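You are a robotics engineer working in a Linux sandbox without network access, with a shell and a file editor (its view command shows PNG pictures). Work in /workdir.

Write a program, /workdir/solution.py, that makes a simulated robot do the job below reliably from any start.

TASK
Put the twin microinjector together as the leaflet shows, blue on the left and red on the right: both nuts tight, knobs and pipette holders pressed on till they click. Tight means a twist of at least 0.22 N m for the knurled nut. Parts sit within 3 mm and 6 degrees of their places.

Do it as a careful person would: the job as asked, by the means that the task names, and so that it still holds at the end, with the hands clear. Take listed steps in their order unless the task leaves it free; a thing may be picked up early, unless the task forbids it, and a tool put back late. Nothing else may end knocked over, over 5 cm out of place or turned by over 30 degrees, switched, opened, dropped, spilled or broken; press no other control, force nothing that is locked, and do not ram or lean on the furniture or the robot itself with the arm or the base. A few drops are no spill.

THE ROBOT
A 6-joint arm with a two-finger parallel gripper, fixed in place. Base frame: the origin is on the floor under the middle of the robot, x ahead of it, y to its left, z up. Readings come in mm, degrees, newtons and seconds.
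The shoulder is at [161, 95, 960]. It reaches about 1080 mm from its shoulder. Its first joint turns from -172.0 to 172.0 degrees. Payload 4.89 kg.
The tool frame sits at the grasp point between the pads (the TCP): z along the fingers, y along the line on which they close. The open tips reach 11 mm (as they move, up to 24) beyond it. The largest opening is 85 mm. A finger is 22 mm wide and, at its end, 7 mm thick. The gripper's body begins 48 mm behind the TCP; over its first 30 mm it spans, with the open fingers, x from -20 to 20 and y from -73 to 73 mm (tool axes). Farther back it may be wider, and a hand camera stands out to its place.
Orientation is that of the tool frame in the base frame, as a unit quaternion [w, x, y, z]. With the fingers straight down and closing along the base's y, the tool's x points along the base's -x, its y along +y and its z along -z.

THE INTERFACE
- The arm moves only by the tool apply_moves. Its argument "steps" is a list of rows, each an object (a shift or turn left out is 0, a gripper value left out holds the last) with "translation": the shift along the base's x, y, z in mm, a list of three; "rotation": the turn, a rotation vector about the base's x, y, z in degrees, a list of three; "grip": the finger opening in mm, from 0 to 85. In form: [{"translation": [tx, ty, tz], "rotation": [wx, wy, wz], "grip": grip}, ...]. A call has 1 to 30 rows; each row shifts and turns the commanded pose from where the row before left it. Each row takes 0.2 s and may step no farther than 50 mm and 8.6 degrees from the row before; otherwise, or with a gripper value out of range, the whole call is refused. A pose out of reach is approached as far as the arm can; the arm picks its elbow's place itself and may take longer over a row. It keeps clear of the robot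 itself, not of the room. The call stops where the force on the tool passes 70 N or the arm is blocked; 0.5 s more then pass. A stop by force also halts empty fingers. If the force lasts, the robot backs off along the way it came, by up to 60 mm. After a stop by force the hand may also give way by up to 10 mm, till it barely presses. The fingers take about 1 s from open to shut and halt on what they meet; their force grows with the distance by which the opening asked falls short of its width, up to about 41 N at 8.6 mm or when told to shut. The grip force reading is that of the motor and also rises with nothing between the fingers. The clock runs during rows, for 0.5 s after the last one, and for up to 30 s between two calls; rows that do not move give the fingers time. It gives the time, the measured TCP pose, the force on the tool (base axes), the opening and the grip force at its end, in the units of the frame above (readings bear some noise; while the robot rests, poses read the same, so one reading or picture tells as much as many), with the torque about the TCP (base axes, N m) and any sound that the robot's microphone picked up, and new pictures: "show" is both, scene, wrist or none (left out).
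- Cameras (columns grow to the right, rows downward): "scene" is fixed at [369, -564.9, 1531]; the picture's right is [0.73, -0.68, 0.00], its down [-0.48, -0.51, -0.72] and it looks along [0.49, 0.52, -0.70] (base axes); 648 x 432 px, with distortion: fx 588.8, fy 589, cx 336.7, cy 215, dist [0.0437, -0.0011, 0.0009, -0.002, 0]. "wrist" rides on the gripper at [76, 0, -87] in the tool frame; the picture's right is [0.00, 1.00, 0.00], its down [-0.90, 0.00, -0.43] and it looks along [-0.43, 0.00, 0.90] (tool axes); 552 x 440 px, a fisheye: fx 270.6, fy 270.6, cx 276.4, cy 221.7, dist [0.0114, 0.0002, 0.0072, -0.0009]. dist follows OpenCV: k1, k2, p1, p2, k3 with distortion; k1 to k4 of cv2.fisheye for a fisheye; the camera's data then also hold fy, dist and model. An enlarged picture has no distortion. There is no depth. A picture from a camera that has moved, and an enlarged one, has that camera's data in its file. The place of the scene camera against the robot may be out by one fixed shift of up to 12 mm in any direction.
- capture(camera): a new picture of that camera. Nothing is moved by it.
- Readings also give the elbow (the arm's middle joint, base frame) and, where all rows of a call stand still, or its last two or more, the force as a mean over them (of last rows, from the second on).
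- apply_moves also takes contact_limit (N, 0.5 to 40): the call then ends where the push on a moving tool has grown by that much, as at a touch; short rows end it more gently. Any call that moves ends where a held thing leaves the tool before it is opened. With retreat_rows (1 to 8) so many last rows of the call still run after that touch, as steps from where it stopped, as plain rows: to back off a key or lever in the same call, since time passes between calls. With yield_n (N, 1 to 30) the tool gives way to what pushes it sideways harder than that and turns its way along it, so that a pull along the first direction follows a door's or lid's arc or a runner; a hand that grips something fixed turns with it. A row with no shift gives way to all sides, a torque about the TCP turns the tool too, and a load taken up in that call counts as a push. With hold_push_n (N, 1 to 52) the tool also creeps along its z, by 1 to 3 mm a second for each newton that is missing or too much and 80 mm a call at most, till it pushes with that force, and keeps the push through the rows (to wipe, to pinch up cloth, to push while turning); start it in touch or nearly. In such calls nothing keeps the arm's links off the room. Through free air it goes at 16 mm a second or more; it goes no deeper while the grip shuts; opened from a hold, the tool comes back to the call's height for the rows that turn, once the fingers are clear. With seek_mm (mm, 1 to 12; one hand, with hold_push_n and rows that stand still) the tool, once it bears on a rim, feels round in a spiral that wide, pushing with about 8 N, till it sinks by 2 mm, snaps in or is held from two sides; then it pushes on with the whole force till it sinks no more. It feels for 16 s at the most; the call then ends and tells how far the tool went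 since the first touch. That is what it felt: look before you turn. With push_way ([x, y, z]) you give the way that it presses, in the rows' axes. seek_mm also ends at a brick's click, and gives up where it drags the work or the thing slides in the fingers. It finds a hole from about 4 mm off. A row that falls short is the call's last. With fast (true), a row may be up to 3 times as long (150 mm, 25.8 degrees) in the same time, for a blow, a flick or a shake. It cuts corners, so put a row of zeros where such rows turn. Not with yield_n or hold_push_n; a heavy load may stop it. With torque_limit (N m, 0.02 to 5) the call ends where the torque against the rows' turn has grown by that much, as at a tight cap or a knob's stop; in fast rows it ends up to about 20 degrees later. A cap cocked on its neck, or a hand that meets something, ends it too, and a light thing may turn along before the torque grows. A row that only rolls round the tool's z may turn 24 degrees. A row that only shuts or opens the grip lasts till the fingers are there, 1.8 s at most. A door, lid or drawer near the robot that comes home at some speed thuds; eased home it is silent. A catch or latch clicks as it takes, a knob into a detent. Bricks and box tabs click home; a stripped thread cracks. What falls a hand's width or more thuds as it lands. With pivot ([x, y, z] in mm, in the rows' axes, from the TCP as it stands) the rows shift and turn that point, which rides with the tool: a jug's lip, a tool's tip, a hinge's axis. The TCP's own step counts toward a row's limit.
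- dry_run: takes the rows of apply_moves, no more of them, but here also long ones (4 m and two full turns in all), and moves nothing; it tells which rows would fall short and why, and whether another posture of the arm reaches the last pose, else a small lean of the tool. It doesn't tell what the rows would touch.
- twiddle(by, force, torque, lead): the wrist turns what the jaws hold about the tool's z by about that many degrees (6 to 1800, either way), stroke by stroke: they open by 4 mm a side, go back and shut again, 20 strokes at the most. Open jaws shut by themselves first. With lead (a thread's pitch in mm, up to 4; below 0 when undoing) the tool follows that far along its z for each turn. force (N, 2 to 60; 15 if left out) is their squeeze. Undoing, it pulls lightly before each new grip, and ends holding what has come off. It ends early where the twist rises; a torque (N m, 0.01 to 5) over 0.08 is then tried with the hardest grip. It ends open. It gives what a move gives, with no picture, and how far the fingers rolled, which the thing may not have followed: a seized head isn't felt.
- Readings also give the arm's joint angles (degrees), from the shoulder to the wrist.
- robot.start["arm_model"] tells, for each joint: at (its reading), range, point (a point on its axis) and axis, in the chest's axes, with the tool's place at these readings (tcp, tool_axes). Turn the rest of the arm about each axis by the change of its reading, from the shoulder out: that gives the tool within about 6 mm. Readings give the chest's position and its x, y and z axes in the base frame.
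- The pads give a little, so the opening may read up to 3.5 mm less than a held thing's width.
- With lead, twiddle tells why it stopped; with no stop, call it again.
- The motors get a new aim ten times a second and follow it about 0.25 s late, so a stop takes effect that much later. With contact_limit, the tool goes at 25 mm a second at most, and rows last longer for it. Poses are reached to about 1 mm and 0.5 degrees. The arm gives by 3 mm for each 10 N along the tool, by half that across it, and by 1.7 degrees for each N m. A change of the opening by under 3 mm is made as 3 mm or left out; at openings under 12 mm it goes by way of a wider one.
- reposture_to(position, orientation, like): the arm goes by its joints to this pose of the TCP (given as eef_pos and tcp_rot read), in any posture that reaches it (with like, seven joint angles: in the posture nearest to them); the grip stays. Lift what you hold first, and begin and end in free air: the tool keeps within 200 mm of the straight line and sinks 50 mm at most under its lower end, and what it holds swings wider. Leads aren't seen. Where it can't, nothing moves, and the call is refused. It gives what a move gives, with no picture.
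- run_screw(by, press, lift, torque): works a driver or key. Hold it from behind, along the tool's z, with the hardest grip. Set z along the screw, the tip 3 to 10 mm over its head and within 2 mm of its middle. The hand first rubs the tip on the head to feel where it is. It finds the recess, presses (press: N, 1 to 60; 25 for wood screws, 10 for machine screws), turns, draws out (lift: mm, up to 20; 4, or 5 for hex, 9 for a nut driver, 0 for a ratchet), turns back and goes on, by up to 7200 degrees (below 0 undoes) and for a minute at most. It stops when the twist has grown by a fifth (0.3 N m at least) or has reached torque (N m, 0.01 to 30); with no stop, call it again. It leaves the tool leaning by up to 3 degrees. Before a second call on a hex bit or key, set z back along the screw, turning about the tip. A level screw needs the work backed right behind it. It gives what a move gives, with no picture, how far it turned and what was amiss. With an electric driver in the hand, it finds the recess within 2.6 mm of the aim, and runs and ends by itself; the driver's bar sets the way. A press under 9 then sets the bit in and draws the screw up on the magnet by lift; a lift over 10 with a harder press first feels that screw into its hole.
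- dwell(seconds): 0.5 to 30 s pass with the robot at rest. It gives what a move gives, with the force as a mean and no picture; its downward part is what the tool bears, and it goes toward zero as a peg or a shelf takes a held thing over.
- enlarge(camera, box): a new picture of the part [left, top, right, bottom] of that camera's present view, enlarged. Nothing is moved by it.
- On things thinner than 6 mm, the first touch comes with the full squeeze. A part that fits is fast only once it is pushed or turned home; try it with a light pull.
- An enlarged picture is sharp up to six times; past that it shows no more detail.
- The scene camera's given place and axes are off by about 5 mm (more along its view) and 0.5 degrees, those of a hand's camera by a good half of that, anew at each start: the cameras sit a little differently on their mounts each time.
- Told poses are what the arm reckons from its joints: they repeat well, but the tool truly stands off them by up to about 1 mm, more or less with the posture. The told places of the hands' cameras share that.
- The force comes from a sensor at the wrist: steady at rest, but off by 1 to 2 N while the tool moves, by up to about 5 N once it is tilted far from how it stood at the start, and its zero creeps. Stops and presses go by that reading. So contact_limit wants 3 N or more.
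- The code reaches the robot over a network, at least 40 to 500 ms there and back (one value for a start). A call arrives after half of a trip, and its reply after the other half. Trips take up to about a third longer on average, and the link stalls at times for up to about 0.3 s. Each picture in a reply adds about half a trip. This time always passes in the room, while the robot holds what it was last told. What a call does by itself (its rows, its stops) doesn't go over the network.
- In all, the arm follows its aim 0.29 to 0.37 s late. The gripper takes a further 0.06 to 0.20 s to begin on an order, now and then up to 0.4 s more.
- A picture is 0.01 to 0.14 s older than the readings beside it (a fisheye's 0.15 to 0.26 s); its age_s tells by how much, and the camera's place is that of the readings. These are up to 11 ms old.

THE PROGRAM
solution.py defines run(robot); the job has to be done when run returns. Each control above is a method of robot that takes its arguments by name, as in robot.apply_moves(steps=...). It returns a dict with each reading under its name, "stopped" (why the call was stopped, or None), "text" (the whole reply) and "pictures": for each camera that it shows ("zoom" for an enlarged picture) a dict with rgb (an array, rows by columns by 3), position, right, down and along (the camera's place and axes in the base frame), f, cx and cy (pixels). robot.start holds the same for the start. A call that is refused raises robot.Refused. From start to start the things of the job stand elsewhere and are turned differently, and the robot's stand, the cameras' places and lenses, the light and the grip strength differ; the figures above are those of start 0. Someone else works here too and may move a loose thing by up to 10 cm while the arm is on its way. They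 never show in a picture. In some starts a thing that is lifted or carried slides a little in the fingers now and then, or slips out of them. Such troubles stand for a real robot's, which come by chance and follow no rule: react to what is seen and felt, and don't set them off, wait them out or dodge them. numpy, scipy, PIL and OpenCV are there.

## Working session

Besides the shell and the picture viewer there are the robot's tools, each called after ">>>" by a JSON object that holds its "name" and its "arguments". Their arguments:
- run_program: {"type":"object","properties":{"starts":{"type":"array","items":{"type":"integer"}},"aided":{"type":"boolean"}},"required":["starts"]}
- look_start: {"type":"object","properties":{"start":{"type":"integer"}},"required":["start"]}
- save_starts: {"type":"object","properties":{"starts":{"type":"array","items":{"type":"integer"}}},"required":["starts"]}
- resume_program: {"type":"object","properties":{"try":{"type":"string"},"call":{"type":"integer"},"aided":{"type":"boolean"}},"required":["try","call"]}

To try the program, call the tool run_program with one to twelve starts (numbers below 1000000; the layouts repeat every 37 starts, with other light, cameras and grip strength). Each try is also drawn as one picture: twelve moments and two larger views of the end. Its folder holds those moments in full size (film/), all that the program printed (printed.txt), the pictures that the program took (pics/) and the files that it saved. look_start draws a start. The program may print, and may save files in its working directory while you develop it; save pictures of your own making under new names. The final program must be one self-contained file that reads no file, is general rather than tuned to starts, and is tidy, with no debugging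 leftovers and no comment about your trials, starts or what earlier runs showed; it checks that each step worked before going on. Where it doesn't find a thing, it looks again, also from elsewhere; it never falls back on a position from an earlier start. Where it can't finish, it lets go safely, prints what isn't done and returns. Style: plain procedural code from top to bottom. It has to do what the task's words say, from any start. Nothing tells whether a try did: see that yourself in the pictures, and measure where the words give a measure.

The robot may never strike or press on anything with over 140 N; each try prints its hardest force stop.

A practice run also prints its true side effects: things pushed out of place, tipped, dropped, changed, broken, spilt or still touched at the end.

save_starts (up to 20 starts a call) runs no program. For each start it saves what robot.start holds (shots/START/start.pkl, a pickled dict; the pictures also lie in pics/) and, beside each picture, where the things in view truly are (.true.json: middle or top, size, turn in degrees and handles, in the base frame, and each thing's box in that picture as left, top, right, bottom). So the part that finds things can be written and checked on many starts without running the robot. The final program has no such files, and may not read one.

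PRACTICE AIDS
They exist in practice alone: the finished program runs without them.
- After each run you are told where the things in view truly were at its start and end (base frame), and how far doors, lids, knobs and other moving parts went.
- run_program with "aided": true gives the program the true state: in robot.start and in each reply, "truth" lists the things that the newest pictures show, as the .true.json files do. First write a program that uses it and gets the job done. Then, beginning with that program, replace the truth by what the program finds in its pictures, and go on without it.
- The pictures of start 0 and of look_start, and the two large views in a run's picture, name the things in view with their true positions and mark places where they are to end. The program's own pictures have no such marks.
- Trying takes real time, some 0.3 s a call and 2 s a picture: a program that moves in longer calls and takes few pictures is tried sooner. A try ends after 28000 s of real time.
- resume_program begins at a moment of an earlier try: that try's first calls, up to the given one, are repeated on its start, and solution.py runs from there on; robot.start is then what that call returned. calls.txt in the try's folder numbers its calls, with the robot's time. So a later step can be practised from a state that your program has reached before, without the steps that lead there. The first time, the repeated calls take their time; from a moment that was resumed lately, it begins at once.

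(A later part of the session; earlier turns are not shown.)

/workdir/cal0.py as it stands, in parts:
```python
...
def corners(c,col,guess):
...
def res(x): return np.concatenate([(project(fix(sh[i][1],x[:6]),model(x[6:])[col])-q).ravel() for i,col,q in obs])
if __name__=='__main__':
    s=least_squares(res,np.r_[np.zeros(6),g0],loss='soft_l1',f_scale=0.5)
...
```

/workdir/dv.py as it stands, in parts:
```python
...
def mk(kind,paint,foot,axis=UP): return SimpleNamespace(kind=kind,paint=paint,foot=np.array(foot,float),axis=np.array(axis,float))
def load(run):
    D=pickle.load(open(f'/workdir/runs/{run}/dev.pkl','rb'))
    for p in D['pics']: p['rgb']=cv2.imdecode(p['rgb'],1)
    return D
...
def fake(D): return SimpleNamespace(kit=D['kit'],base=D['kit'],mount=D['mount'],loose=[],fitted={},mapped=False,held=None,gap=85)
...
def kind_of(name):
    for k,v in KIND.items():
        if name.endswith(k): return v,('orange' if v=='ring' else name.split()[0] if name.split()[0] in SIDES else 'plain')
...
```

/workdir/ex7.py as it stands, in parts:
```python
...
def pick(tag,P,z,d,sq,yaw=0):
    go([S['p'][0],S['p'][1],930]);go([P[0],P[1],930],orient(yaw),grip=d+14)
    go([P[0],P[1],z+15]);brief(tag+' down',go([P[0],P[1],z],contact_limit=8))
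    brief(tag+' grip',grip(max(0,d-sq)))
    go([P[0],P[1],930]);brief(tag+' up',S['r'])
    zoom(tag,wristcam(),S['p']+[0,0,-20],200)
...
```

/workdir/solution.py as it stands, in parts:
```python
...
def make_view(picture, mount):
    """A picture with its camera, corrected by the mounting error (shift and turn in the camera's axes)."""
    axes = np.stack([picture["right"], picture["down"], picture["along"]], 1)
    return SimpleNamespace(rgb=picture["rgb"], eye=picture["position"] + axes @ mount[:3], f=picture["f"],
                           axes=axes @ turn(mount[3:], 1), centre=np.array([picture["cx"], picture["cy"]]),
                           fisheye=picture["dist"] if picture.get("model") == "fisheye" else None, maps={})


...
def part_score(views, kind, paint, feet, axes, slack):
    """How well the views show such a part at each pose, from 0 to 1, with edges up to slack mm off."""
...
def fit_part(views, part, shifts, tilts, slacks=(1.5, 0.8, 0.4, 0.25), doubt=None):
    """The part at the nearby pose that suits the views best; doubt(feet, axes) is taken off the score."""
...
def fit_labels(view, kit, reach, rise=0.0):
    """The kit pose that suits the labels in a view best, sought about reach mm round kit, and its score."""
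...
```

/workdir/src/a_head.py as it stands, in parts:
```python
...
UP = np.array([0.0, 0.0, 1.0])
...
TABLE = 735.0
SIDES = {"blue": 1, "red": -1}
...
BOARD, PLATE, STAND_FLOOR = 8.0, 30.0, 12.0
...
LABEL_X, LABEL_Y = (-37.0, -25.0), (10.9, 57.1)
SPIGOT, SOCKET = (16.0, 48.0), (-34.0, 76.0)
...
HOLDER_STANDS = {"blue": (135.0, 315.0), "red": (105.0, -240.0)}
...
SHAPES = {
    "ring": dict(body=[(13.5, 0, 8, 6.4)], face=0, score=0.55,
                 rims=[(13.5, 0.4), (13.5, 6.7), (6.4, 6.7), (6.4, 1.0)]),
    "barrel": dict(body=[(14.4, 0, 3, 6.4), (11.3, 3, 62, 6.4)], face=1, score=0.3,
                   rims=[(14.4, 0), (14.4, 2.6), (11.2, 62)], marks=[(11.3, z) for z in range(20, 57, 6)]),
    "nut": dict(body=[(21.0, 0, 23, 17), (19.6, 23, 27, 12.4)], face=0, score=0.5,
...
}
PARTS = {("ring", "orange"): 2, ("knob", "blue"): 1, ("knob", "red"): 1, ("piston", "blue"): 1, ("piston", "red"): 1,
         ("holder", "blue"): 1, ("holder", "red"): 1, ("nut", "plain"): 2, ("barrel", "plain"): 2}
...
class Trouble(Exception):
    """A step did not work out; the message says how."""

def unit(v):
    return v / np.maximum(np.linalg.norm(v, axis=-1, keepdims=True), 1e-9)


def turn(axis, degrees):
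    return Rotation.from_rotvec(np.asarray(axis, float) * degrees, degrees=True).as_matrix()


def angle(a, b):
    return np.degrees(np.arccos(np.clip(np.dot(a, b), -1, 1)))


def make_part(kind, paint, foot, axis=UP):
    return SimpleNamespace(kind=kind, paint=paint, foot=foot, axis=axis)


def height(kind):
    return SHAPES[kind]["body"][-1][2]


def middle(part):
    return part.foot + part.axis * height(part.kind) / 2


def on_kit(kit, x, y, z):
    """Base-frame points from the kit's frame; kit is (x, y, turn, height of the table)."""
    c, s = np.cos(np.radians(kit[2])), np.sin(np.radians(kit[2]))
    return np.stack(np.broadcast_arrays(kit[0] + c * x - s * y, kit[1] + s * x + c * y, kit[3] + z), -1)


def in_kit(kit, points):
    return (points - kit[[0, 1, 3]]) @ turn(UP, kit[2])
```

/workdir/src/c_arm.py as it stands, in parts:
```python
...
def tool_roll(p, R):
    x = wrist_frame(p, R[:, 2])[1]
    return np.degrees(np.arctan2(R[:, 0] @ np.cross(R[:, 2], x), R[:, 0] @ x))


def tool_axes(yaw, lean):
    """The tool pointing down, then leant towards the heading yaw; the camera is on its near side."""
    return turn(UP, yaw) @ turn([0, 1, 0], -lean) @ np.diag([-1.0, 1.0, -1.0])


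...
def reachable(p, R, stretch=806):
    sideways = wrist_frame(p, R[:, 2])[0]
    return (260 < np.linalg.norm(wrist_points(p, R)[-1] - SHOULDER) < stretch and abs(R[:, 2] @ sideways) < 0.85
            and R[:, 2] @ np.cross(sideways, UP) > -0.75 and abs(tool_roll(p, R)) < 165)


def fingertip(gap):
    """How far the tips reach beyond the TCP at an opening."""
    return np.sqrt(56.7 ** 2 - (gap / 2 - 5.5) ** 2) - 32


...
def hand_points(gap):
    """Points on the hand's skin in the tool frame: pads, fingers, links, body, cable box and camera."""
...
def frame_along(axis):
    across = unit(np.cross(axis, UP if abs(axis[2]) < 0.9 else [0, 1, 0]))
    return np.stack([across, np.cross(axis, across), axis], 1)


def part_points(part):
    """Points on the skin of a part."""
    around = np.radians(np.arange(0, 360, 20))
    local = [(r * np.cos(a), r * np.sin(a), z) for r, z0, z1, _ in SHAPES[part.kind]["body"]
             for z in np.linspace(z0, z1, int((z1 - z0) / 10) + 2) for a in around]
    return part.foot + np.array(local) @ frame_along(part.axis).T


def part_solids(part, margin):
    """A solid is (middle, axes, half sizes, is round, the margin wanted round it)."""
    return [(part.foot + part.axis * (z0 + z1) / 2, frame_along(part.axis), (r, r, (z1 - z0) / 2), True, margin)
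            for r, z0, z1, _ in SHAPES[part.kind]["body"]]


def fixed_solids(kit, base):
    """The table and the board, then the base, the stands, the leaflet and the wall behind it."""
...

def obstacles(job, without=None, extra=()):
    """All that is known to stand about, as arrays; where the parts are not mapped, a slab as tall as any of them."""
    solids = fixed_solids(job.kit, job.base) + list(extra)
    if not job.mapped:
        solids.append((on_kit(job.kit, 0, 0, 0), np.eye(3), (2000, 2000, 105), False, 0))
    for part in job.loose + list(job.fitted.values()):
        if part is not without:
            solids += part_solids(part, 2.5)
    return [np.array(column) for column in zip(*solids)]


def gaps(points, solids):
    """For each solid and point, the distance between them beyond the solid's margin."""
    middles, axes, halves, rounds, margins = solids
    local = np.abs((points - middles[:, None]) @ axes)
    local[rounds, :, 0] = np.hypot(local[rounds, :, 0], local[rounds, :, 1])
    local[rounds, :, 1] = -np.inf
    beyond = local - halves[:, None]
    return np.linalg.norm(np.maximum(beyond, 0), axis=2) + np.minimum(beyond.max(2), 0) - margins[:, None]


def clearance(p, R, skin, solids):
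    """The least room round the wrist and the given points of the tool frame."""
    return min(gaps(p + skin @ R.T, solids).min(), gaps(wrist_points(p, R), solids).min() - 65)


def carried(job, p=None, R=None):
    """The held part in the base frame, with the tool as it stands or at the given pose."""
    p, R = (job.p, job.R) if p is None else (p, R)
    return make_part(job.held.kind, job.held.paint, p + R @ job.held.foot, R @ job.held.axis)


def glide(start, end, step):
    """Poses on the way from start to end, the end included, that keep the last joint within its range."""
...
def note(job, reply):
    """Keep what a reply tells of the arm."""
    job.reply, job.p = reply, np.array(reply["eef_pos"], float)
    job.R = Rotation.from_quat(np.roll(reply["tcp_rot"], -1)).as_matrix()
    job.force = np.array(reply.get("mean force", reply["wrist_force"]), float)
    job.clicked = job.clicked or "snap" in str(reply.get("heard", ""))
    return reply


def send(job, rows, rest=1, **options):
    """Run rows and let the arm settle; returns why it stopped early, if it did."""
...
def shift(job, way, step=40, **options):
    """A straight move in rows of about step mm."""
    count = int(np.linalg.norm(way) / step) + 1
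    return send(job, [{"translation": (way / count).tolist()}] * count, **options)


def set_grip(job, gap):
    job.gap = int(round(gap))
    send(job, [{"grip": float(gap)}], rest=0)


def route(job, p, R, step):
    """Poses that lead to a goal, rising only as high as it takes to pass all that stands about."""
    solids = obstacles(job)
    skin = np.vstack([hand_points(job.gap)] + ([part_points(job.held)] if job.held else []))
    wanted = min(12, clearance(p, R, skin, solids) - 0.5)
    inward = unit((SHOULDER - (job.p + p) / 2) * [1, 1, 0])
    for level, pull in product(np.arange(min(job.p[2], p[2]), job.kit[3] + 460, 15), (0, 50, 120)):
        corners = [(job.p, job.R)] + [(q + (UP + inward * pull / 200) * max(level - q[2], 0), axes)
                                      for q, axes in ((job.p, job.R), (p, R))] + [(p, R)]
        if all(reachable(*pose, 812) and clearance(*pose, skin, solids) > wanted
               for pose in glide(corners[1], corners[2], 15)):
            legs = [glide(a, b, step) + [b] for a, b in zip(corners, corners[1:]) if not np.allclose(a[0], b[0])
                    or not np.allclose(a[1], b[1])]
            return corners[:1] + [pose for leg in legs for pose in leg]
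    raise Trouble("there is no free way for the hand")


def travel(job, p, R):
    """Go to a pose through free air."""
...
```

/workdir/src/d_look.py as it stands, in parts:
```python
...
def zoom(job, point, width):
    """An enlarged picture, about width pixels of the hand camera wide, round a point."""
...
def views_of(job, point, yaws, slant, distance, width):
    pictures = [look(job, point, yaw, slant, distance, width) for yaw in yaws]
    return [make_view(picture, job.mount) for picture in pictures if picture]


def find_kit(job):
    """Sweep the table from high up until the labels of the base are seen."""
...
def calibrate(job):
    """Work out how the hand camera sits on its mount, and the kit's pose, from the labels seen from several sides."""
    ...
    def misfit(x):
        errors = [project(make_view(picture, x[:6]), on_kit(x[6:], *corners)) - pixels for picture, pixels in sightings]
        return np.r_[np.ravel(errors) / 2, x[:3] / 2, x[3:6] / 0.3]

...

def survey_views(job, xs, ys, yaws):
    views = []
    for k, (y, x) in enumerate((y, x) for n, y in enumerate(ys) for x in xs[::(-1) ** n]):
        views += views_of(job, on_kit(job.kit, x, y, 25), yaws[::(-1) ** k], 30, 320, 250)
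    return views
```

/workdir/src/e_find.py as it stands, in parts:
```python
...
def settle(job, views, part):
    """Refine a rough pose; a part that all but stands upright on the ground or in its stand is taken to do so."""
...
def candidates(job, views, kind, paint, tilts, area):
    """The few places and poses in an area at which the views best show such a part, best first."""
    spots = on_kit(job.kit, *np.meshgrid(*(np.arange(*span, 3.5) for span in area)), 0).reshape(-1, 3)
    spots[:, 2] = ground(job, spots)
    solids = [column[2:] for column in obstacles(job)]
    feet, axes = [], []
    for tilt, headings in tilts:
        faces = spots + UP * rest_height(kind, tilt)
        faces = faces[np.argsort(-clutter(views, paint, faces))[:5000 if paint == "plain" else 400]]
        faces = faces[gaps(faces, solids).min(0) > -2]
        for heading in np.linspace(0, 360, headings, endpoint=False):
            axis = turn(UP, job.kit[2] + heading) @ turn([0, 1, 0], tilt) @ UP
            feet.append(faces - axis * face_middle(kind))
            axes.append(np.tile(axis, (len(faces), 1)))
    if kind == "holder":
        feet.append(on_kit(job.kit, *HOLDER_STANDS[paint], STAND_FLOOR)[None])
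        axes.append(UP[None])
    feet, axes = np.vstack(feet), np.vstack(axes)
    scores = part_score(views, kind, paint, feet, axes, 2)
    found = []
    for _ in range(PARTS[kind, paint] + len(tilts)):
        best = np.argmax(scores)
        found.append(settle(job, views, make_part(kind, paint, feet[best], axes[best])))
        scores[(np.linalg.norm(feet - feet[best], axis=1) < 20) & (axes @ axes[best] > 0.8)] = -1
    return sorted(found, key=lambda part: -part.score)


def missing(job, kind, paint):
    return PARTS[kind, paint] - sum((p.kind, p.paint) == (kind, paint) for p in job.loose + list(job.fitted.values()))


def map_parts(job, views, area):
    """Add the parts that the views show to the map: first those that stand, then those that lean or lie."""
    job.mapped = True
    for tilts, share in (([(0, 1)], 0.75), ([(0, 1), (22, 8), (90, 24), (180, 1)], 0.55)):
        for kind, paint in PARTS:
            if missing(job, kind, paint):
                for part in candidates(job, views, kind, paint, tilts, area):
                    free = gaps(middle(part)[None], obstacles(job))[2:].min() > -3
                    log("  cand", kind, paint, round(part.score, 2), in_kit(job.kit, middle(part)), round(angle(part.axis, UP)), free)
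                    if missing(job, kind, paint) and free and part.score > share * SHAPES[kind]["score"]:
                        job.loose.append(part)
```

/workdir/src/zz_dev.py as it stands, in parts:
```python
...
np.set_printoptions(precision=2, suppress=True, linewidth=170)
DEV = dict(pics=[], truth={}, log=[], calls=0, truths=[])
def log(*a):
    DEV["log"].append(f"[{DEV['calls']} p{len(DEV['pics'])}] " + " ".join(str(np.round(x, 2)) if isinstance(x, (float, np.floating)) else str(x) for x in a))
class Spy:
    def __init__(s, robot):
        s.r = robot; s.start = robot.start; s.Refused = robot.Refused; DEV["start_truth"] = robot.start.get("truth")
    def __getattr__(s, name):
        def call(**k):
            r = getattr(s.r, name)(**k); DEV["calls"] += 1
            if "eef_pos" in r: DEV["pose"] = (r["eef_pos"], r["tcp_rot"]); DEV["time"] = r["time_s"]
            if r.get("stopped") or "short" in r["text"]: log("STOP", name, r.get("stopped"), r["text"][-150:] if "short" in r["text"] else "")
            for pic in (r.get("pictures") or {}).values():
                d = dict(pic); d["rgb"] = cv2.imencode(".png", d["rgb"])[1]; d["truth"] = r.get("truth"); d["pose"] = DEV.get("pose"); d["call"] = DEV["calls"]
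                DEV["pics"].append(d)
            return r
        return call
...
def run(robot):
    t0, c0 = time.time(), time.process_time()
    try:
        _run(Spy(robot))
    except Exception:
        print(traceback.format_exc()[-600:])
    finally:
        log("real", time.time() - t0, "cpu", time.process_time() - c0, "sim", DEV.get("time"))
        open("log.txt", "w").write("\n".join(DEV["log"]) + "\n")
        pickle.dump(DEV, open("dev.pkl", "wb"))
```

View /workdir/pics/m.png

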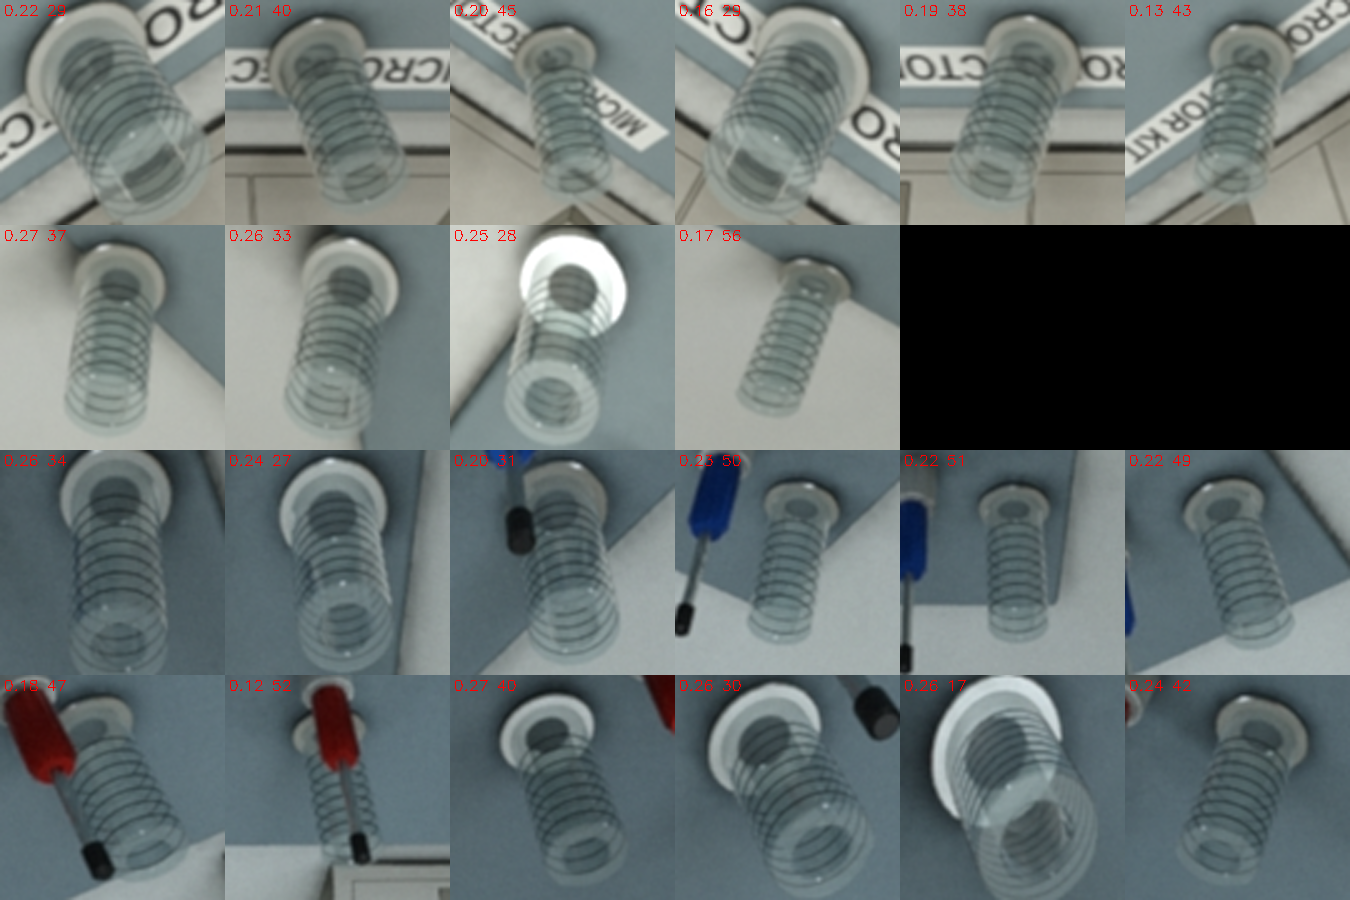

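```bash
cd /workdir && python - <<'E'
h=open('src/a_head.py').read()
h=h.replace('PARTS = {','''# In the leaflet's order. mouth, rest, seat: the height of a part's foot where it enters its place, where it comes to
# bear and where it is home; pads: the stretch that the pads should cover; grip: the opening asked; push: the force.
FITS = {
    "ring": dict(at=SPIGOT, mouth=65, rest=46, seat=46, pads=(1.3, 8), grip=23.5, push=4),
    "barrel": dict(at=SPIGOT, mouth=65, rest=54, seat=54, pads=(26, 62), grip=18, push=6),
    "nut": dict(at=SPIGOT, mouth=116, rest=42, seat=35.5, pads=(12, 23), grip=35, push=4),
    "piston": dict(at=SPIGOT, mouth=116, rest=76, seat=76, pads=(41.5, 52), grip=13, push=16),
    "knob": dict(at=SPIGOT, mouth=138, rest=128, seat=128, pads=(3, 16.5), grip=0, push=28),
    "holder": dict(at=SOCKET, mouth=50, rest=32, seat=32, pads=(22.5, 50), grip=0, push=40),
}
CLICKING = ("knob", "holder")
NUT_TORQUE = 0.3
PARTS = {''')
open('src/a_head.py','w').write(h)
d=open('src/d_look.py').read()
d=d.replace("        return np.r_[np.ravel(errors) / 2, x[:3] / 2, x[3:6] / 0.3]","        return np.r_[np.ravel(errors) / 2, x[:3] / 2.5, x[3:6] / 0.3, 4 * np.arctan((x[9] - TABLE) / 1.5)]")
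d=d[:d.index('def survey_views')].rstrip()+'\n'
open('src/d_look.py','w').write(d)
e=open('src/e_find.py').read()
e=e.replace("    solids = [column[2:] for column in obstacles(job)]\n","    solids = as_arrays(fixed_solids(job.kit, job.base)[2:] + known_solids(job))\n")
e=e[:e.index('def map_parts')]+'''def close_look(job, part):
    views = views_of(job, middle(part), (-40, 5, 50), 40, 190, 100 + height(part.kind))
    return settle(job, views, part) if len(views) > 1 else part


def map_parts(job, views, area):
    """Add the parts that the views show to the map: first those that stand, then those that lean or lie."""
    for tilts in ([(0, 1)], [(0, 1), (22, 8), (90, 24), (180, 1)]):
        for kind, paint in PARTS:
            usual = SHAPES[kind]["score"]
            for part in candidates(job, views, kind, paint, tilts, area) if missing(job, kind, paint) else []:
                taken = known_solids(job)
                log("  cand", kind, paint, round(part.score, 2), in_kit(job.kit, middle(part)), round(angle(part.axis, UP)))
                if (not missing(job, kind, paint) or part.score < 0.2 * usual
                        or taken and gaps(part_points(part), as_arrays(taken)).min() < -5):
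                    continue
                if part.score < 0.5 * usual or part.axis[2] < 1:
                    part = close_look(job, part)
                    log("    close", round(part.score, 2), in_kit(job.kit, middle(part)), round(angle(part.axis, UP)))
                if part.score > 0.5 * usual:
                    job.loose.append(part)


def survey(job):
    """Map the loose parts afresh; for those that do not show, look again from other sides and farther afield."""
    job.loose, job.mapped = [], False
    for xs, ys, yaws, area in (((-10, 180), (-330, -110, 110, 330), (-40, 0, 40), ((-160, 290), (-480, 480))),
                               ((-140, 30, 200), (-500, -300, -100, 100, 300, 500), (-70, 15, 70), ((-280, 380), (-640, 640)))):
        views = []
        for k, (y, x) in enumerate((y, x) for n, y in enumerate(ys) for x in xs[::(-1) ** n]):
            views += views_of(job, on_kit(job.kit, x, y, 25), yaws[::(-1) ** k], 34, 295, 240)
        map_parts(job, views, area)
        if not any(missing(job, *sort) for sort in PARTS):
            job.mapped = True
            return
    raise Trouble("not to be found: " + ", ".join(f"{paint} {kind}" for kind, paint in PARTS if missing(job, kind, paint)))
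'''
open('src/e_find.py','w').write(e)
c=open('src/c_arm.py').read()
a=c.index('def obstacles');b=c.index('def gaps')
c=c[:a]+'''def known_solids(job, without=None):
    parts = [part for part in job.loose + list(job.fitted.values()) if part is not without]
    return [solid for part in parts for solid in part_solids(part, 2.5)]


def as_arrays(solids):
    return [np.array(column) for column in zip(*solids)]


def obstacles(job, without=None, extra=()):
    """All that is known to stand about; while the parts are not mapped, also a slab as tall as any of them."""
    slab = [] if job.mapped else [(on_kit(job.kit, 0, 0, 0), np.eye(3), (2000, 2000, 105), False, 0)]
    return as_arrays(fixed_solids(job.kit, job.base) + known_solids(job, without) + slab + list(extra))


'''+c[b:]
c=c.replace("for pose in glide(corners[1], corners[2], 15)):","for pose in [corners[1]] + glide(corners[1], corners[2], 15)):")
c=c.replace('''job.clicked or "snap" in str(reply.get("heard", ""))''','''job.clicked or any(sound in str(reply.get("heard")) for sound in ("snap", "click"))''')
open('src/c_arm.py','w').write(c)
import re
h=open('src/a_head.py').read()
for k,s in dict(ring=.7,barrel=.4,nut=.6,piston=.5,knob=.6,holder=.45).items():
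    h=re.sub(r'("%s": dict\(body=.*?face=\d), score=[0-9.]+,'%k,r'\1, score=%s,'%s,h)
open('src/a_head.py','w').write(h)
E
cat > src/f_grasp.py <<'E'


# ---------------------------------------------------------------- choosing a grasp and picking up

def width(kind):
    return 2 * SHAPES[kind]["body"][SHAPES[kind]["face"]][0]


def holds(part):
    """Ways to have a part in the fingers, as (cost, lean, its pose in the tool frame), best first."""
    low, high = FITS[part.kind]["pads"]
    _, z0, z1, _ = SHAPES[part.kind]["body"][SHAPES[part.kind]["face"]]
    tip, half = fingertip(width(part.kind)), (high - low) / 2
    ways = []
    for lean, aside, depth in product((-90, *range(-72, 73, 8), 90), (0, -4, 4, -7, 7), (half, 0.7 * half, 0.4 * half, 0)):
        axis = UP @ tool_axes(0, lean)
        foot = np.array([aside, 0, tip - depth]) - axis * (low + half)
        x, _, z = (foot + axis * np.arange(z0 + 0.25, z1, 0.5)[:, None]).T
        cover = 0.5 * np.sum((np.abs(x) < 9.5) & (z < tip) & (z > tip - 38))
        if cover >= 3:
            cost = 0.3 * abs(lean) + 0.5 * abs(aside) + 20 * max(1 - cover / (2 * half), 0) + 3 * (1 - depth / half)
            ways.append((cost, lean, make_part(part.kind, part.paint, foot, axis)))
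    return sorted(ways, key=lambda way: way[0])


def poses_round(part, held):
    """Tool poses, all round the part's axis, at which a part held that way is at the part's pose."""
    for roll in range(0, 360, 15):
        R = frame_along(part.axis) @ turn(UP, roll) @ frame_along(held.axis).T
        yield part.foot - R @ held.foot, R


def crowding(p, R, kind, opening, others, with_part):
    """The cost of gripping at a pose and of the open hand's way in and out; infinite if anything is in the way."""
    shut = hand_points(int(width(kind)))
    room = gaps(p + shut @ R.T, others).min(1)
    if room.min() < 0 or clearance(p, R, shut[:1], others) < 0:
        return np.inf
    for back in (0, 12, 25, 45, STAND_OFF):
        around = gaps(p - back * R[:, 2] + hand_points(opening) @ R.T, with_part).min(1)
        if around.min() < 0:
            return np.inf
        room = np.minimum(room, around[:len(room)])
    return 0.25 * np.sum(np.maximum(6 - room[2:], 0) ** 2)


def plan_release(job, held, goal, rise, without=None):
    """The best (cost, p, R, opening) for leaving a held part at a goal that it comes down to by rise mm."""
    others, with_part = obstacles(job, without), obstacles(job, without, part_solids(goal, 0.5))
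    plans = [(0.04 * angle(-R[:, 0], turn(UP, job.base[2])[:, 0]), p, R) for p, R in poses_round(goal, held)
             if reachable(p, R) and reachable(p + UP * rise, R) and reachable(p - STAND_OFF * R[:, 2], R)]
    best = (np.inf,)
    opening = int(width(held.kind) + 9)
    for cost, p, R in sorted(plans, key=lambda plan: plan[0]):
        if cost < best[0]:
            best = min(best, (cost + crowding(p, R, held.kind, opening, others, with_part), p, R, opening),
                       key=lambda plan: plan[0])
    return best


def plan_grasp(job, part, goal, rise):
    """The best (p, R, opening) for gripping a part so that it can be left at the goal, or None."""
    others, with_part = obstacles(job, part), obstacles(job, part, part_solids(part, 1))
    least, best = np.inf, None
    for cost, _, held in holds(part):
        if cost > least:
            break
        picks = []
        for p, R in poses_round(part, held):
            if reachable(p, R, 800) and reachable(p - STAND_OFF * R[:, 2], R) and reachable(p + UP * 60, R):
                picks += [(cost + 0.02 * abs(tool_roll(p, R) + 10) + extra, p, R, int(width(part.kind) + play))
                          for play, extra in ((14, 0), (8, 3))]
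        release = None
        for total, p, R, opening in sorted(picks, key=lambda pick: pick[0]):
            if total + (release or 0) < least:
                total += crowding(p, R, part.kind, opening, others, with_part)
                if total < least and release is None:
                    release = plan_release(job, held, goal, rise, part)[0]
                if total + (release or 0) < least:
                    least, best = total + release, (p, R, opening)
    log("plan", part.kind, least, best and (round(angle(-best[1][:, 2], part.axis)), round(angle(-best[1][:, 2], UP)), round(tool_roll(*best[:2])), best[2]))
    return best


def holding(job):
    return job.held is not None and abs(job.reply["finger_gap"] - width(job.held.kind) + 0.7) < 3.7 and job.reply["grip_force"] > 1.5


def pick_up(job, part, grasp):
    """Look at the part once more from just off the grasp, then take it and lift it."""
    p, R, opening = grasp
    set_grip(job, opening)
    travel(job, p - STAND_OFF * R[:, 2], R)
    view = make_view(zoom(job, middle(part), 100 + height(part.kind)), job.mount)
    found = fit_part([view], part, np.eye(3)[:2] * 1.5, [], (1.2, 0.7, 0.4))
    log("pre", part.kind, found.score, found.foot - part.foot, middle(found), truth_of(found))
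    if found.score < 0.35 * SHAPES[part.kind]["score"] or np.linalg.norm(found.foot - part.foot) > 4:
        raise Lost(f"the {part.kind} is no longer where it was seen")
    p = p + found.foot - part.foot
    shift(job, p - (STAND_OFF - 5) * R[:, 2] - job.p)
    shift(job, p - job.p, step=5, contact_limit=5)
    if np.linalg.norm(p - job.p) > 3:
        shift(job, -STAND_OFF * R[:, 2])
        raise Lost(f"the fingers met something on their way to the {part.kind}")
    set_grip(job, FITS[part.kind]["grip"])
    across = np.array([1, 0, 1])
    job.held = make_part(part.kind, part.paint, (found.foot - job.p) @ job.R * across, unit(part.axis @ job.R * across))
    job.loose = [other for other in job.loose if other is not part]
    log("grip", job.reply["finger_gap"], job.reply["grip_force"], job.force, job.p - p, job.held.foot)
    if not holding(job):
        job.held = None
        set_grip(job, opening)
        shift(job, -STAND_OFF * R[:, 2])
        raise Lost(f"the fingers did not close on the {part.kind} as they should")
    if shift(job, UP * 30, step=8) or not holding(job):
        raise Trouble(f"the {part.kind} did not come up with the fingers")


def measure_held(job):
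    """See how the part sits in the fingers; returns how far its foot is from where it was thought to be."""
    part = carried(job)
    view = make_view(zoom(job, job.p + job.R[:, 2] * 22, 170), job.mount)
    x, y, z = job.R.T

    def doubt(feet, axes):
        off = ((feet - part.foot) ** 2).sum(1) / 1.2 ** 2 + ((axes - part.axis) ** 2).sum(1) / np.radians(2) ** 2
        return 0.08 * off / (1 + off)

    fits = [fit_part([view], part, [x * reach, z * reach, y * 0.4], [np.cross(y, part.axis) * reach * 2], slacks, doubt)
            for reach, slacks in ((0.7, (0.5, 0.3, 0.2)), (4, (2, 1, 0.5, 0.3, 0.2)))]
    found = fits[1] if fits[1].score > fits[0].score + 0.05 else fits[0]
    free = fit_part([view], found, [x, z, y * 0.4], [np.cross(y, part.axis) * 2], (0.5, 0.3, 0.2))
    log("held", part.kind, *[(round(float(f.score), 2), np.round((f.foot - part.foot) @ job.R, 1).tolist(), round(float(np.degrees(np.cross(part.axis, f.axis) @ y)), 1)) for f in fits + [free]], middle(found), truth_of(found))
    DEV["held"].append((len(DEV["pics"]) - 1, part, job.R.copy()))
    if found.score < 0.35 * SHAPES[part.kind]["score"] or not holding(job):
        raise Trouble(f"the {part.kind} is not to be made out in the fingers")
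    job.held = make_part(part.kind, part.paint, (found.foot - job.p) @ job.R, found.axis @ job.R)
    return np.linalg.norm(found.foot - part.foot)
E
cat > src/g_fit.py <<'E'


# ---------------------------------------------------------------- fitting the parts

def place_of(job, kind, side, level):
    x, y = FITS[kind]["at"]
    paint = side if (kind, side) in PARTS else "orange" if kind == "ring" else "plain"
    return make_part(kind, paint, on_kit(job.base, x, y * SIDES[side], FITS[kind][level]))


def measure_base(job, picture):
    """Bring the base's pose up to date from a picture of its labels; tells whether they showed."""
    base, score = fit_labels(make_view(picture, job.mount), job.base, 2)
    log("base", score, base - job.base)
    if score > 0.4:
        job.base = base
    return score > 0.4


def bring(job, foot, step=10):
    """Move the held part's foot to a point close by."""
    for _ in range(3):
        way = foot - carried(job).foot
        if np.linalg.norm(way) > 0.35 and shift(job, way, step, rest=2):
            raise Trouble(f"the {job.held.kind} was stopped on its way")


def hover(job, goal, rise):
    """Bring the held part over a goal, measured in the fingers; returns the opening with which to let it go."""
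    for _ in range(3):
        cost, *plan = plan_release(job, job.held, goal, rise)
        if cost == np.inf:
            break
        p, R, opening = plan
        travel(job, p + UP * rise, R)
        if measure_held(job) < 2 and angle(carried(job).axis, goal.axis) < 2.5:
            return opening
    raise Trouble(f"the {goal.kind} sits badly in the fingers")


def push(job, force, lowest, free):
    """Push down in short steps until it clicks, the force is reached or the tool is that low; then ease off."""
    for _ in range(45):
        spare = force - (job.force[2] - free)
        if job.clicked or spare < 0 or job.p[2] < lowest:
            break
        shift(job, -UP * np.clip(spare / 2.5, 1.5, 4), rest=2)
        log("  push", job.p[2] - lowest, job.force - [0, 0, free], job.clicked)
    for _ in range(4):
        if job.force[2] - free > 2.5:
            shift(job, UP * (job.force[2] - free - 1) / 2.4, rest=2)


def let_go(job, opening, back=STAND_OFF):
    job.held = None
    set_grip(job, opening)
    shift(job, -back * job.R[:, 2], step=15)


def insert(job, kind, side):
    """Set the held part into its place and push it as far as it goes in the fingers."""
    fit = FITS[kind]
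    opening = hover(job, place_of(job, kind, side, "rest"), fit["mouth"] - fit["rest"] + HOVER)
    if not measure_base(job, zoom(job, on_kit(job.base, LABEL_X[0], 0, PLATE), 200)):
        raise Trouble("the labels of the base do not show")
    mouth, rest = (place_of(job, kind, side, level).foot for level in ("mouth", "rest"))
    bring(job, mouth + UP * 9)
    bring(job, mouth + UP * 3.5)
    free, job.clicked = job.force[2], False
    log("aim", carried(job).foot - mouth, angle(carried(job).axis, UP))
    if not shift(job, -UP * 9, step=2, rest=0, contact_limit=4):
        shift(job, UP * (rest[2] - 1 - carried(job).foot[2]), step=5, rest=2, contact_limit=4)
    log("touch", carried(job).foot - rest, "mouth", mouth[2] - rest[2], job.force - [0, 0, free])
    entered = rest[2] + 5 if kind == "nut" else mouth[2] - 4.5
    if carried(job).foot[2] > entered:
        send(job, [{}] * 3, rest=0, hold_push_n=8, seek_mm=4, push_way=[0, 0, -1])
        log("SEEK", carried(job).foot - rest, job.force - [0, 0, free], job.reply["text"][-250:])
    if carried(job).foot[2] > entered:
        shift(job, UP * (mouth[2] + HOVER - carried(job).foot[2]), step=10)
        raise Trouble(f"the {kind} does not find its way in")
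    push(job, fit["push"], job.p[2] + rest[2] - 2.5 - carried(job).foot[2], free)
    log("pushed", carried(job).foot - rest, job.force - [0, 0, free], job.clicked)
    job.fitted[kind, side] = place_of(job, kind, side, "rest")
    let_go(job, opening)


def reach_over(job, kind, side, tips, opening):
    """Stand the hand upright on the axis of a place, with its shut tips to be at that height; returns the pose."""
    p = np.r_[place_of(job, kind, side, "seat").foot[:2], tips - fingertip(width(kind) if opening else 0)]
    p[2] = tips + fingertip(width(kind) if opening else 0)
    set_grip(job, opening)
    R = tool_axes(job.base[2], 0)
    travel(job, p + UP * STAND_OFF, R)
    return p


def tighten(job, side):
    """Run the nut down its thread until the twist is reached."""
    nut = job.fitted["nut", side]
    p = reach_over(job, "nut", side, nut.foot[2] + FITS["nut"]["pads"][0], 56)
    shift(job, p + UP * 20 - job.p)
    if shift(job, p - job.p, step=5, contact_limit=5):
        shift(job, UP * STAND_OFF)
        raise Trouble("the fingers met something on their way to the nut")
    shift(job, p - job.p, rest=2)
    tight = False
    for _ in range(6):
        reply = note(job, job.robot.twiddle(by=540, force=20, torque=NUT_TORQUE, lead=2))
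        log("twiddle", job.p - p, reply.get("fingers rolled"), reply.get("heard"), reply["text"][-100:])
        tight = "rose to the torque asked" in reply["text"]
        if tight or reply["stopped"]:
            break
    job.gap = int(job.reply["finger_gap"])
    shift(job, UP * STAND_OFF, step=15)
    return tight


def press(job, kind, side):
    """Press a part home from above with the shut fingertips."""
    part = job.fitted[kind, side]
    p = reach_over(job, kind, side, part.foot[2] + height(kind), 0)
    shift(job, p + UP * 8 - job.p, rest=2)
    free = job.force[2]
    shift(job, -UP * 14, step=2, rest=2, contact_limit=4)
    push(job, 52 if kind in CLICKING else 20, p[2] + place_of(job, kind, side, "seat").foot[2] - part.foot[2] - 3, free)
    shift(job, UP * 30)


def inspect(job, kind, side):
    """Look at a place: how far above its seat the part is, or None if it is not there."""
    seat, fit = place_of(job, kind, side, "seat"), FITS[kind]
    views = views_of(job, middle(seat) + UP * 4, [SIDES[side] * yaw for yaw in (10, -45)], 48, 190, 110 + height(kind))
    feet = seat.foot + UP * np.arange(-1.5, fit["mouth"] - fit["seat"] + 2, 0.5)[:, None]
    scores = part_score(views, kind, seat.paint, feet, np.tile(UP, (len(feet), 1)), 0.8)
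    part = fit_part(views, make_part(kind, seat.paint, feet[np.argmax(scores)]), np.eye(3) * 0.7, np.eye(3)[:2] * 1.5, (0.7, 0.4))
    log("inspect", kind, side, part.score, part.foot - seat.foot, angle(part.axis, UP), truth_of(part))
    DEV["seated"].append((len(DEV["pics"]) - len(views), len(views), seat))
    job.fitted.pop((kind, side), None)
    if part.score < 0.4 * SHAPES[kind]["score"] or np.linalg.norm((part.foot - seat.foot)[:2]) > 3:
        return None
    job.fitted[kind, side] = part
    return part.foot[2] - seat.foot[2]


def fetch(job, kind, side):
    """Pick up a part of the sort needed, in a way that lets it be fitted."""
    goal, fit = place_of(job, kind, side, "rest"), FITS[kind]
    parts = [part for part in job.loose if (part.kind, part.paint) == (kind, goal.paint)]
    for part in sorted(parts, key=lambda part: -SIDES[side] * in_kit(job.kit, part.foot)[1]):
        grasp = plan_grasp(job, part, goal, fit["mouth"] - fit["rest"] + HOVER)
        if grasp:
            return pick_up(job, part, grasp)
    raise Trouble(f"the {kind} cannot be gripped where it is")


def install(job, kind, side):
    """One go at a step of the leaflet, from whatever state the last go left."""
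    if (kind, side) not in job.fitted:
        if not job.held:
            fetch(job, kind, side)
        insert(job, kind, side)
    tight = kind != "nut" or tighten(job, side)
    proud = inspect(job, kind, side)
    if proud is not None and kind != "nut" and (proud > 2 or kind in CLICKING and not job.clicked):
        press(job, kind, side)
        proud = inspect(job, kind, side)
    if proud is None:
        raise Lost(f"the {kind} is not in its place")
    if proud > 2 or not tight or kind in CLICKING and not job.clicked:
        raise Trouble(f"the {kind} is not home")


def run(robot):
    job = SimpleNamespace(robot=robot, clicked=False, held=None, gap=85, mount=np.zeros(6), loose=[], fitted={},
                          mapped=False)
    note(job, robot.start)
    camera = robot.start["pictures"]["wrist"]
    job.camera = dict(camera, position=(camera["position"] - job.p) @ job.R,
                      **{name: camera[name] @ job.R for name in ("right", "down", "along")})
    steps = list(product(FITS, SIDES))
    try:
        find_kit(job)
        calibrate(job)
        log("cal", job.kit, job.mount)
        DEV["kit"], DEV["mount"], DEV["first"] = job.kit, job.mount, len(DEV["pics"])
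        failures = 0
        while steps:
            try:
                if not job.mapped:
                    set_grip(job, 85)
                    survey(job)
                log("====", *steps[0])
                install(job, *steps[0])
                steps, failures = steps[1:], 0
            except Trouble as trouble:
                print(f"{steps[0][1]} {steps[0][0]}: {trouble}")
                log("TROUBLE", trouble)
                failures += 1
                if failures > 3:
                    raise
                if job.held and not holding(job):
                    job.held, job.mapped = None, False
                if isinstance(trouble, Lost):
                    job.mapped = False
    except (Trouble, robot.Refused) as trouble:
        print(f"Giving up: {trouble}")
    print("Not done: " + ", ".join(f"{side} {kind}" for kind, side in steps) if steps else "The injector is assembled.")
E
python - <<'E'
h=open('/workdir/src/a_head.py').read()
h=h.replace("NUT_TORQUE = 0.3\n","NUT_TORQUE = 0.3\nSTAND_OFF, HOVER = 65.0, 20.0\n")
h=h.replace('''def unit(v):''','''class Lost(Trouble):
    """Things are not where the map has them."""


def unit(v):''')
open('/workdir/src/a_head.py','w').write(h)
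z=open('/workdir/src/zz_dev.py').read()
z=z.replace("truths=[])","held=[], seated=[])")
z=z.replace("class Spy:",'''def truth_of(part):
    T = [t for t in (DEV["pics"][-1]["truth"] or []) if part.kind in t["name"] and (part.paint not in SIDES or part.paint in t["name"])]
    if not T: return ""
    t = min(T, key=lambda t: np.linalg.norm(middle(part) - t["centre"]))
    return f"true {t['centre']} {t['tilt']}"
class Spy:''')
z=z.replace('''for x in a))
''','''for x in a))
    open("log.txt", "a").write(DEV["log"][-1] + "\\n")
''',1).replace('''        open("log.txt", "w").write("\\n".join(DEV["log"]) + "\\n")\n''','')
z=z.replace('''            if r.get("stopped") or''','''            if r.get("heard"): log("HEARD", r["heard"])
            if (r.get("stopped") and "changed by as much" not in r["stopped"]) or''')
open('/workdir/src/zz_dev.py','w').write(z)
E
rm src/z_collect.py
cat > build.sh <<'E'
cd /workdir; cat src/[a-y]_*.py src/zz_dev.py $1 > solution.py; python -c "import solution"
E
sh build.sh
cat > t5.py <<'E'
from dv import *
import json
# offline grasp planning on the true layouts
def layout(s):
    T={}
    for f in glob.glob(f'shots/{s}/pics/*.true.json'):
        for t in json.load(open(f))['things']: T[(t['name'],tuple(t['centre']))]=t
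    T=list(T.values());H={t['name'].split()[0]:np.array(t['centre'][:2]) for t in T if 'holder' in t['name']}
    yaw=-45. if s in(9,14) else 0.
    c=list(H)[0];kit=np.r_[H[c]-turn(UP,yaw)[:2,:2]@HOLDER_STANDS[c],yaw,735]
    parts=[]
    for t in T:
        k=kind_of(t['name'])
        if not k: continue
        ax=UP;c=np.array(t['centre'],float)
        if t['tilt']>2:
            u,v,_=in_kit(kit,c);d=min([(u+80,180),(230-u,0),(380-v,90),(v+380,-90)])[1]
            if t['tilt']>60: print('   lying',t)
            ax=turn(UP,yaw+d)@turn([0,1,0],t['tilt'])@UP
        parts.append(mk(*k,c-ax*height(k[0])/2,ax))
        if t['tilt']<=2 and k[0]=='nut': parts[-1].foot[2]=round(parts[-1].foot[2]+.4)
    return kit,parts
if __name__=='__main__':
  for s in map(int,sys.argv[1:]):
    kit,parts=layout(s);job=SimpleNamespace(kit=kit,base=kit,loose=parts,fitted={},mapped=True,held=None,gap=85)
    out=[];t0=time.time()
    def log(*a): out.append('%s:%.0f%s'%(a[1][:2],a[2],str(a[3]).replace(' ','') if a[2]>4 else ''))
    for kind,side in product(FITS,SIDES):
        goal,fit=place_of(job,kind,side,'rest'),FITS[kind]
        P=sorted([p for p in job.loose if (p.kind,p.paint)==(kind,goal.paint)],key=lambda part: -SIDES[side] * in_kit(job.kit, part.foot)[1])
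        if P:
            plan_grasp(job,P[0],goal,fit['mouth']-fit['rest']+HOVER);job.loose=[p for p in job.loose if p is not P[0]]
        job.fitted[kind,side]=place_of(job,kind,side,'seat')
    print(s,'%.0fs'%(time.time()-t0),*out)
E
python t5.py 12 1 9 11 17
```

```text
plan ring 7.424751275566523 (0, 0, -13, 41)
plan ring 7.485701410463613 (0, 0, -16, 41)
plan barrel 0.14413655772956013 (0, 0, -17, 36)
plan barrel 0.09983732818948265 (0, 0, -5, 36)
plan nut 2.0045022456682027 (0, 0, -8, 56)
plan nut 1.9842741441299314 (0, 0, -11, 56)
plan piston 11.134540241043444 (0, 0, -9, 36)
plan piston 11.218484672586479 (0, 0, -15, 36)
plan knob 0.037597741098666905 (0, 0, -12, 55)
plan knob 0.05023965697277797 (0, 0, -7, 55)
plan holder 2.5513131795012507 (0, 0, -8, 27)
plan holder 2.6492698967920374 (0, 0, -3, 27)
12 71s
plan ring 7.759209941446552 (0, 24, -30, 41)
plan ring 7.382068157164181 (0, 0, -9, 41)
plan barrel 0.05961388000874781 (0, 0, -13, 36)
plan barrel 0.06556504063538536 (0, 0, -13, 36)
plan nut 1.9718893002821718 (0, 17, -10, 56)
plan nut 2.0477232815596573 (0, 0, -6, 56)
plan piston 15.204415707012185 (8, 8, -8, 36)
plan piston 20.428067738839633 (16, 16, -16, 36)
plan knob 0.23161549473968698 (0, 0, 2, 55)
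plan knob 2.832880892851333 (8, 8, -4, 55)
plan holder 2.542632572045778 (0, 0, -8, 27)
plan holder 2.621456264299801 (0, 0, -16, 27)
1 87s
plan ring 7.720725296520659 (0, 36, 8, 41)
plan ring 8.744813047014336 (0, 0, 59, 41)
plan barrel 7.7836322025787466 (16, 16, -27, 36)
plan barrel 0.12144309911022795 (0, 0, -4, 36)
plan nut 2.079754813929531 (0, 0, -16, 56)
plan nut 2.5578558229960113 (0, 0, 20, 56)
plan piston 11.153072480227292 (0, 0, -12, 36)
plan piston 11.218902374181711 (0, 0, -15, 36)
plan knob 7.803665163931168 (16, 16, 8, 55)
plan knob 0.6040766704319357 (0, 0, 20, 55)
plan holder 6.602671313422443 (8, 8, -14, 27)
plan holder 2.59280708841464 (0, 0, -6, 27)
9 86s
   lying {'name': 'injector barrel', 'centre': [771.0, -409.0, 748.0], 'size': [29.0, 29.0, 62.0], 'yaw': -1.0, 'tilt': 93, 'foot_top_z': [728.0, 767.0], 'box': [477, 365, 510, 399]}
plan ring 24.490534962071564 (24, 24, -32, 41)
plan ring 7.859305068765412 (0, 36, -35, 41)
plan barrel 0.03778397110670397 (0, 0, -8, 36)
plan barrel 36.23637723354633 (72, 21, 43, 36)
plan nut 2.066305919804668 (0, 0, -15, 56)
plan nut 2.01417167481564 (0, 0, -13, 56)
plan piston 11.17845190340142 (0, 0, -7, 36)
plan piston 11.194473855518613 (0, 0, -6, 36)
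plan knob 0.7926837191016529 (0, 0, -50, 55)
plan knob 0.5245009822681544 (0, 0, 16, 55)
plan holder 2.634159669237949 (0, 0, -17, 27)
plan holder 2.50806273305772 (0, 0, -10, 27)
11 90s
   lying {'name': 'red piston', 'centre': [686.0, -294.0, 745.0], 'size': [22.0, 22.0, 62.0], 'yaw': 103.0, 'tilt': 83, 'foot_top_z': [725.0, 764.0], 'box': [415, 185, 441, 196]}
plan ring 7.447299243874975 (0, 0, -15, 41)
plan ring 28.16066427247079 (24, 24, 157, 41)
plan barrel 0.1297150636272309 (0, 0, -16, 36)
plan barrel 2.7506654352031097 (8, 8, -8, 36)
plan nut 2.094932689427422 (0, 0, -17, 56)
plan nut 2.03171736645813 (0, 0, -7, 56)
plan piston 14.707688481127203 (0, 0, -5, 36)
plan piston 29.60932101382498 (24, 59, 145, 36)
plan knob 0.07690376285411081 (0, 0, -6, 55)
plan knob 0.11546270610051085 (0, 0, -16, 55)
plan holder 6.619824902938827 (8, 8, -5, 27)
plan holder 2.531216631138528 (0, 0, -11, 27)
17 136s
```

```bash
cd /workdir && python - <<'E'
from t5 import *
import cProfile,pstats
VERBOSE=False
kit,parts=layout(12);job=SimpleNamespace(kit=kit,base=kit,loose=parts,fitted={},mapped=True,held=None,gap=85)
print(len(hand_points(41)),len(obstacles(job)[0]))
p=[p for p in parts if p.kind=='piston'][0]
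cProfile.run("plan_grasp(job,p,place_of(job,'piston','blue','rest'),60)",'/tmp/prof')
pstats.Stats('/tmp/prof').sort_stats('cumtime').print_stats(12)
E
```

```text
1628 43
plan piston 0.019741133900400776 (0, 0, -9, 36)
Sun Jan  3 06:00:13 2027    /tmp/prof

         123264 function calls in 0.175 seconds

   Ordered by: cumulative time
   List reduced from 139 to 12 due to restriction <12>

   ncalls  tottime  percall  cumtime  percall filename:lineno(function)
        1    0.000    0.000    0.175    0.175 {built-in method builtins.exec}
        1    0.000    0.000    0.175    0.175 <string>:1(<module>)
        1    0.001    0.001    0.175    0.175 /workdir/src/f_grasp.py:61(plan_grasp)
        2    0.002    0.001    0.098    0.049 /workdir/src/f_grasp.py:33(crowding)
       16    0.039    0.002    0.091    0.006 /workdir/src/c_arm.py:110(gaps)
        1    0.000    0.000    0.074    0.074 /workdir/src/f_grasp.py:47(plan_release)
     1355    0.045    0.000    0.045    0.000 {method 'reduce' of 'numpy.ufunc' objects}
      136    0.001    0.000    0.034    0.000 /workdir/src/c_arm.py:30(reachable)
       40    0.000    0.000    0.030    0.001 {method 'max' of 'numpy.ndarray' objects}
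```

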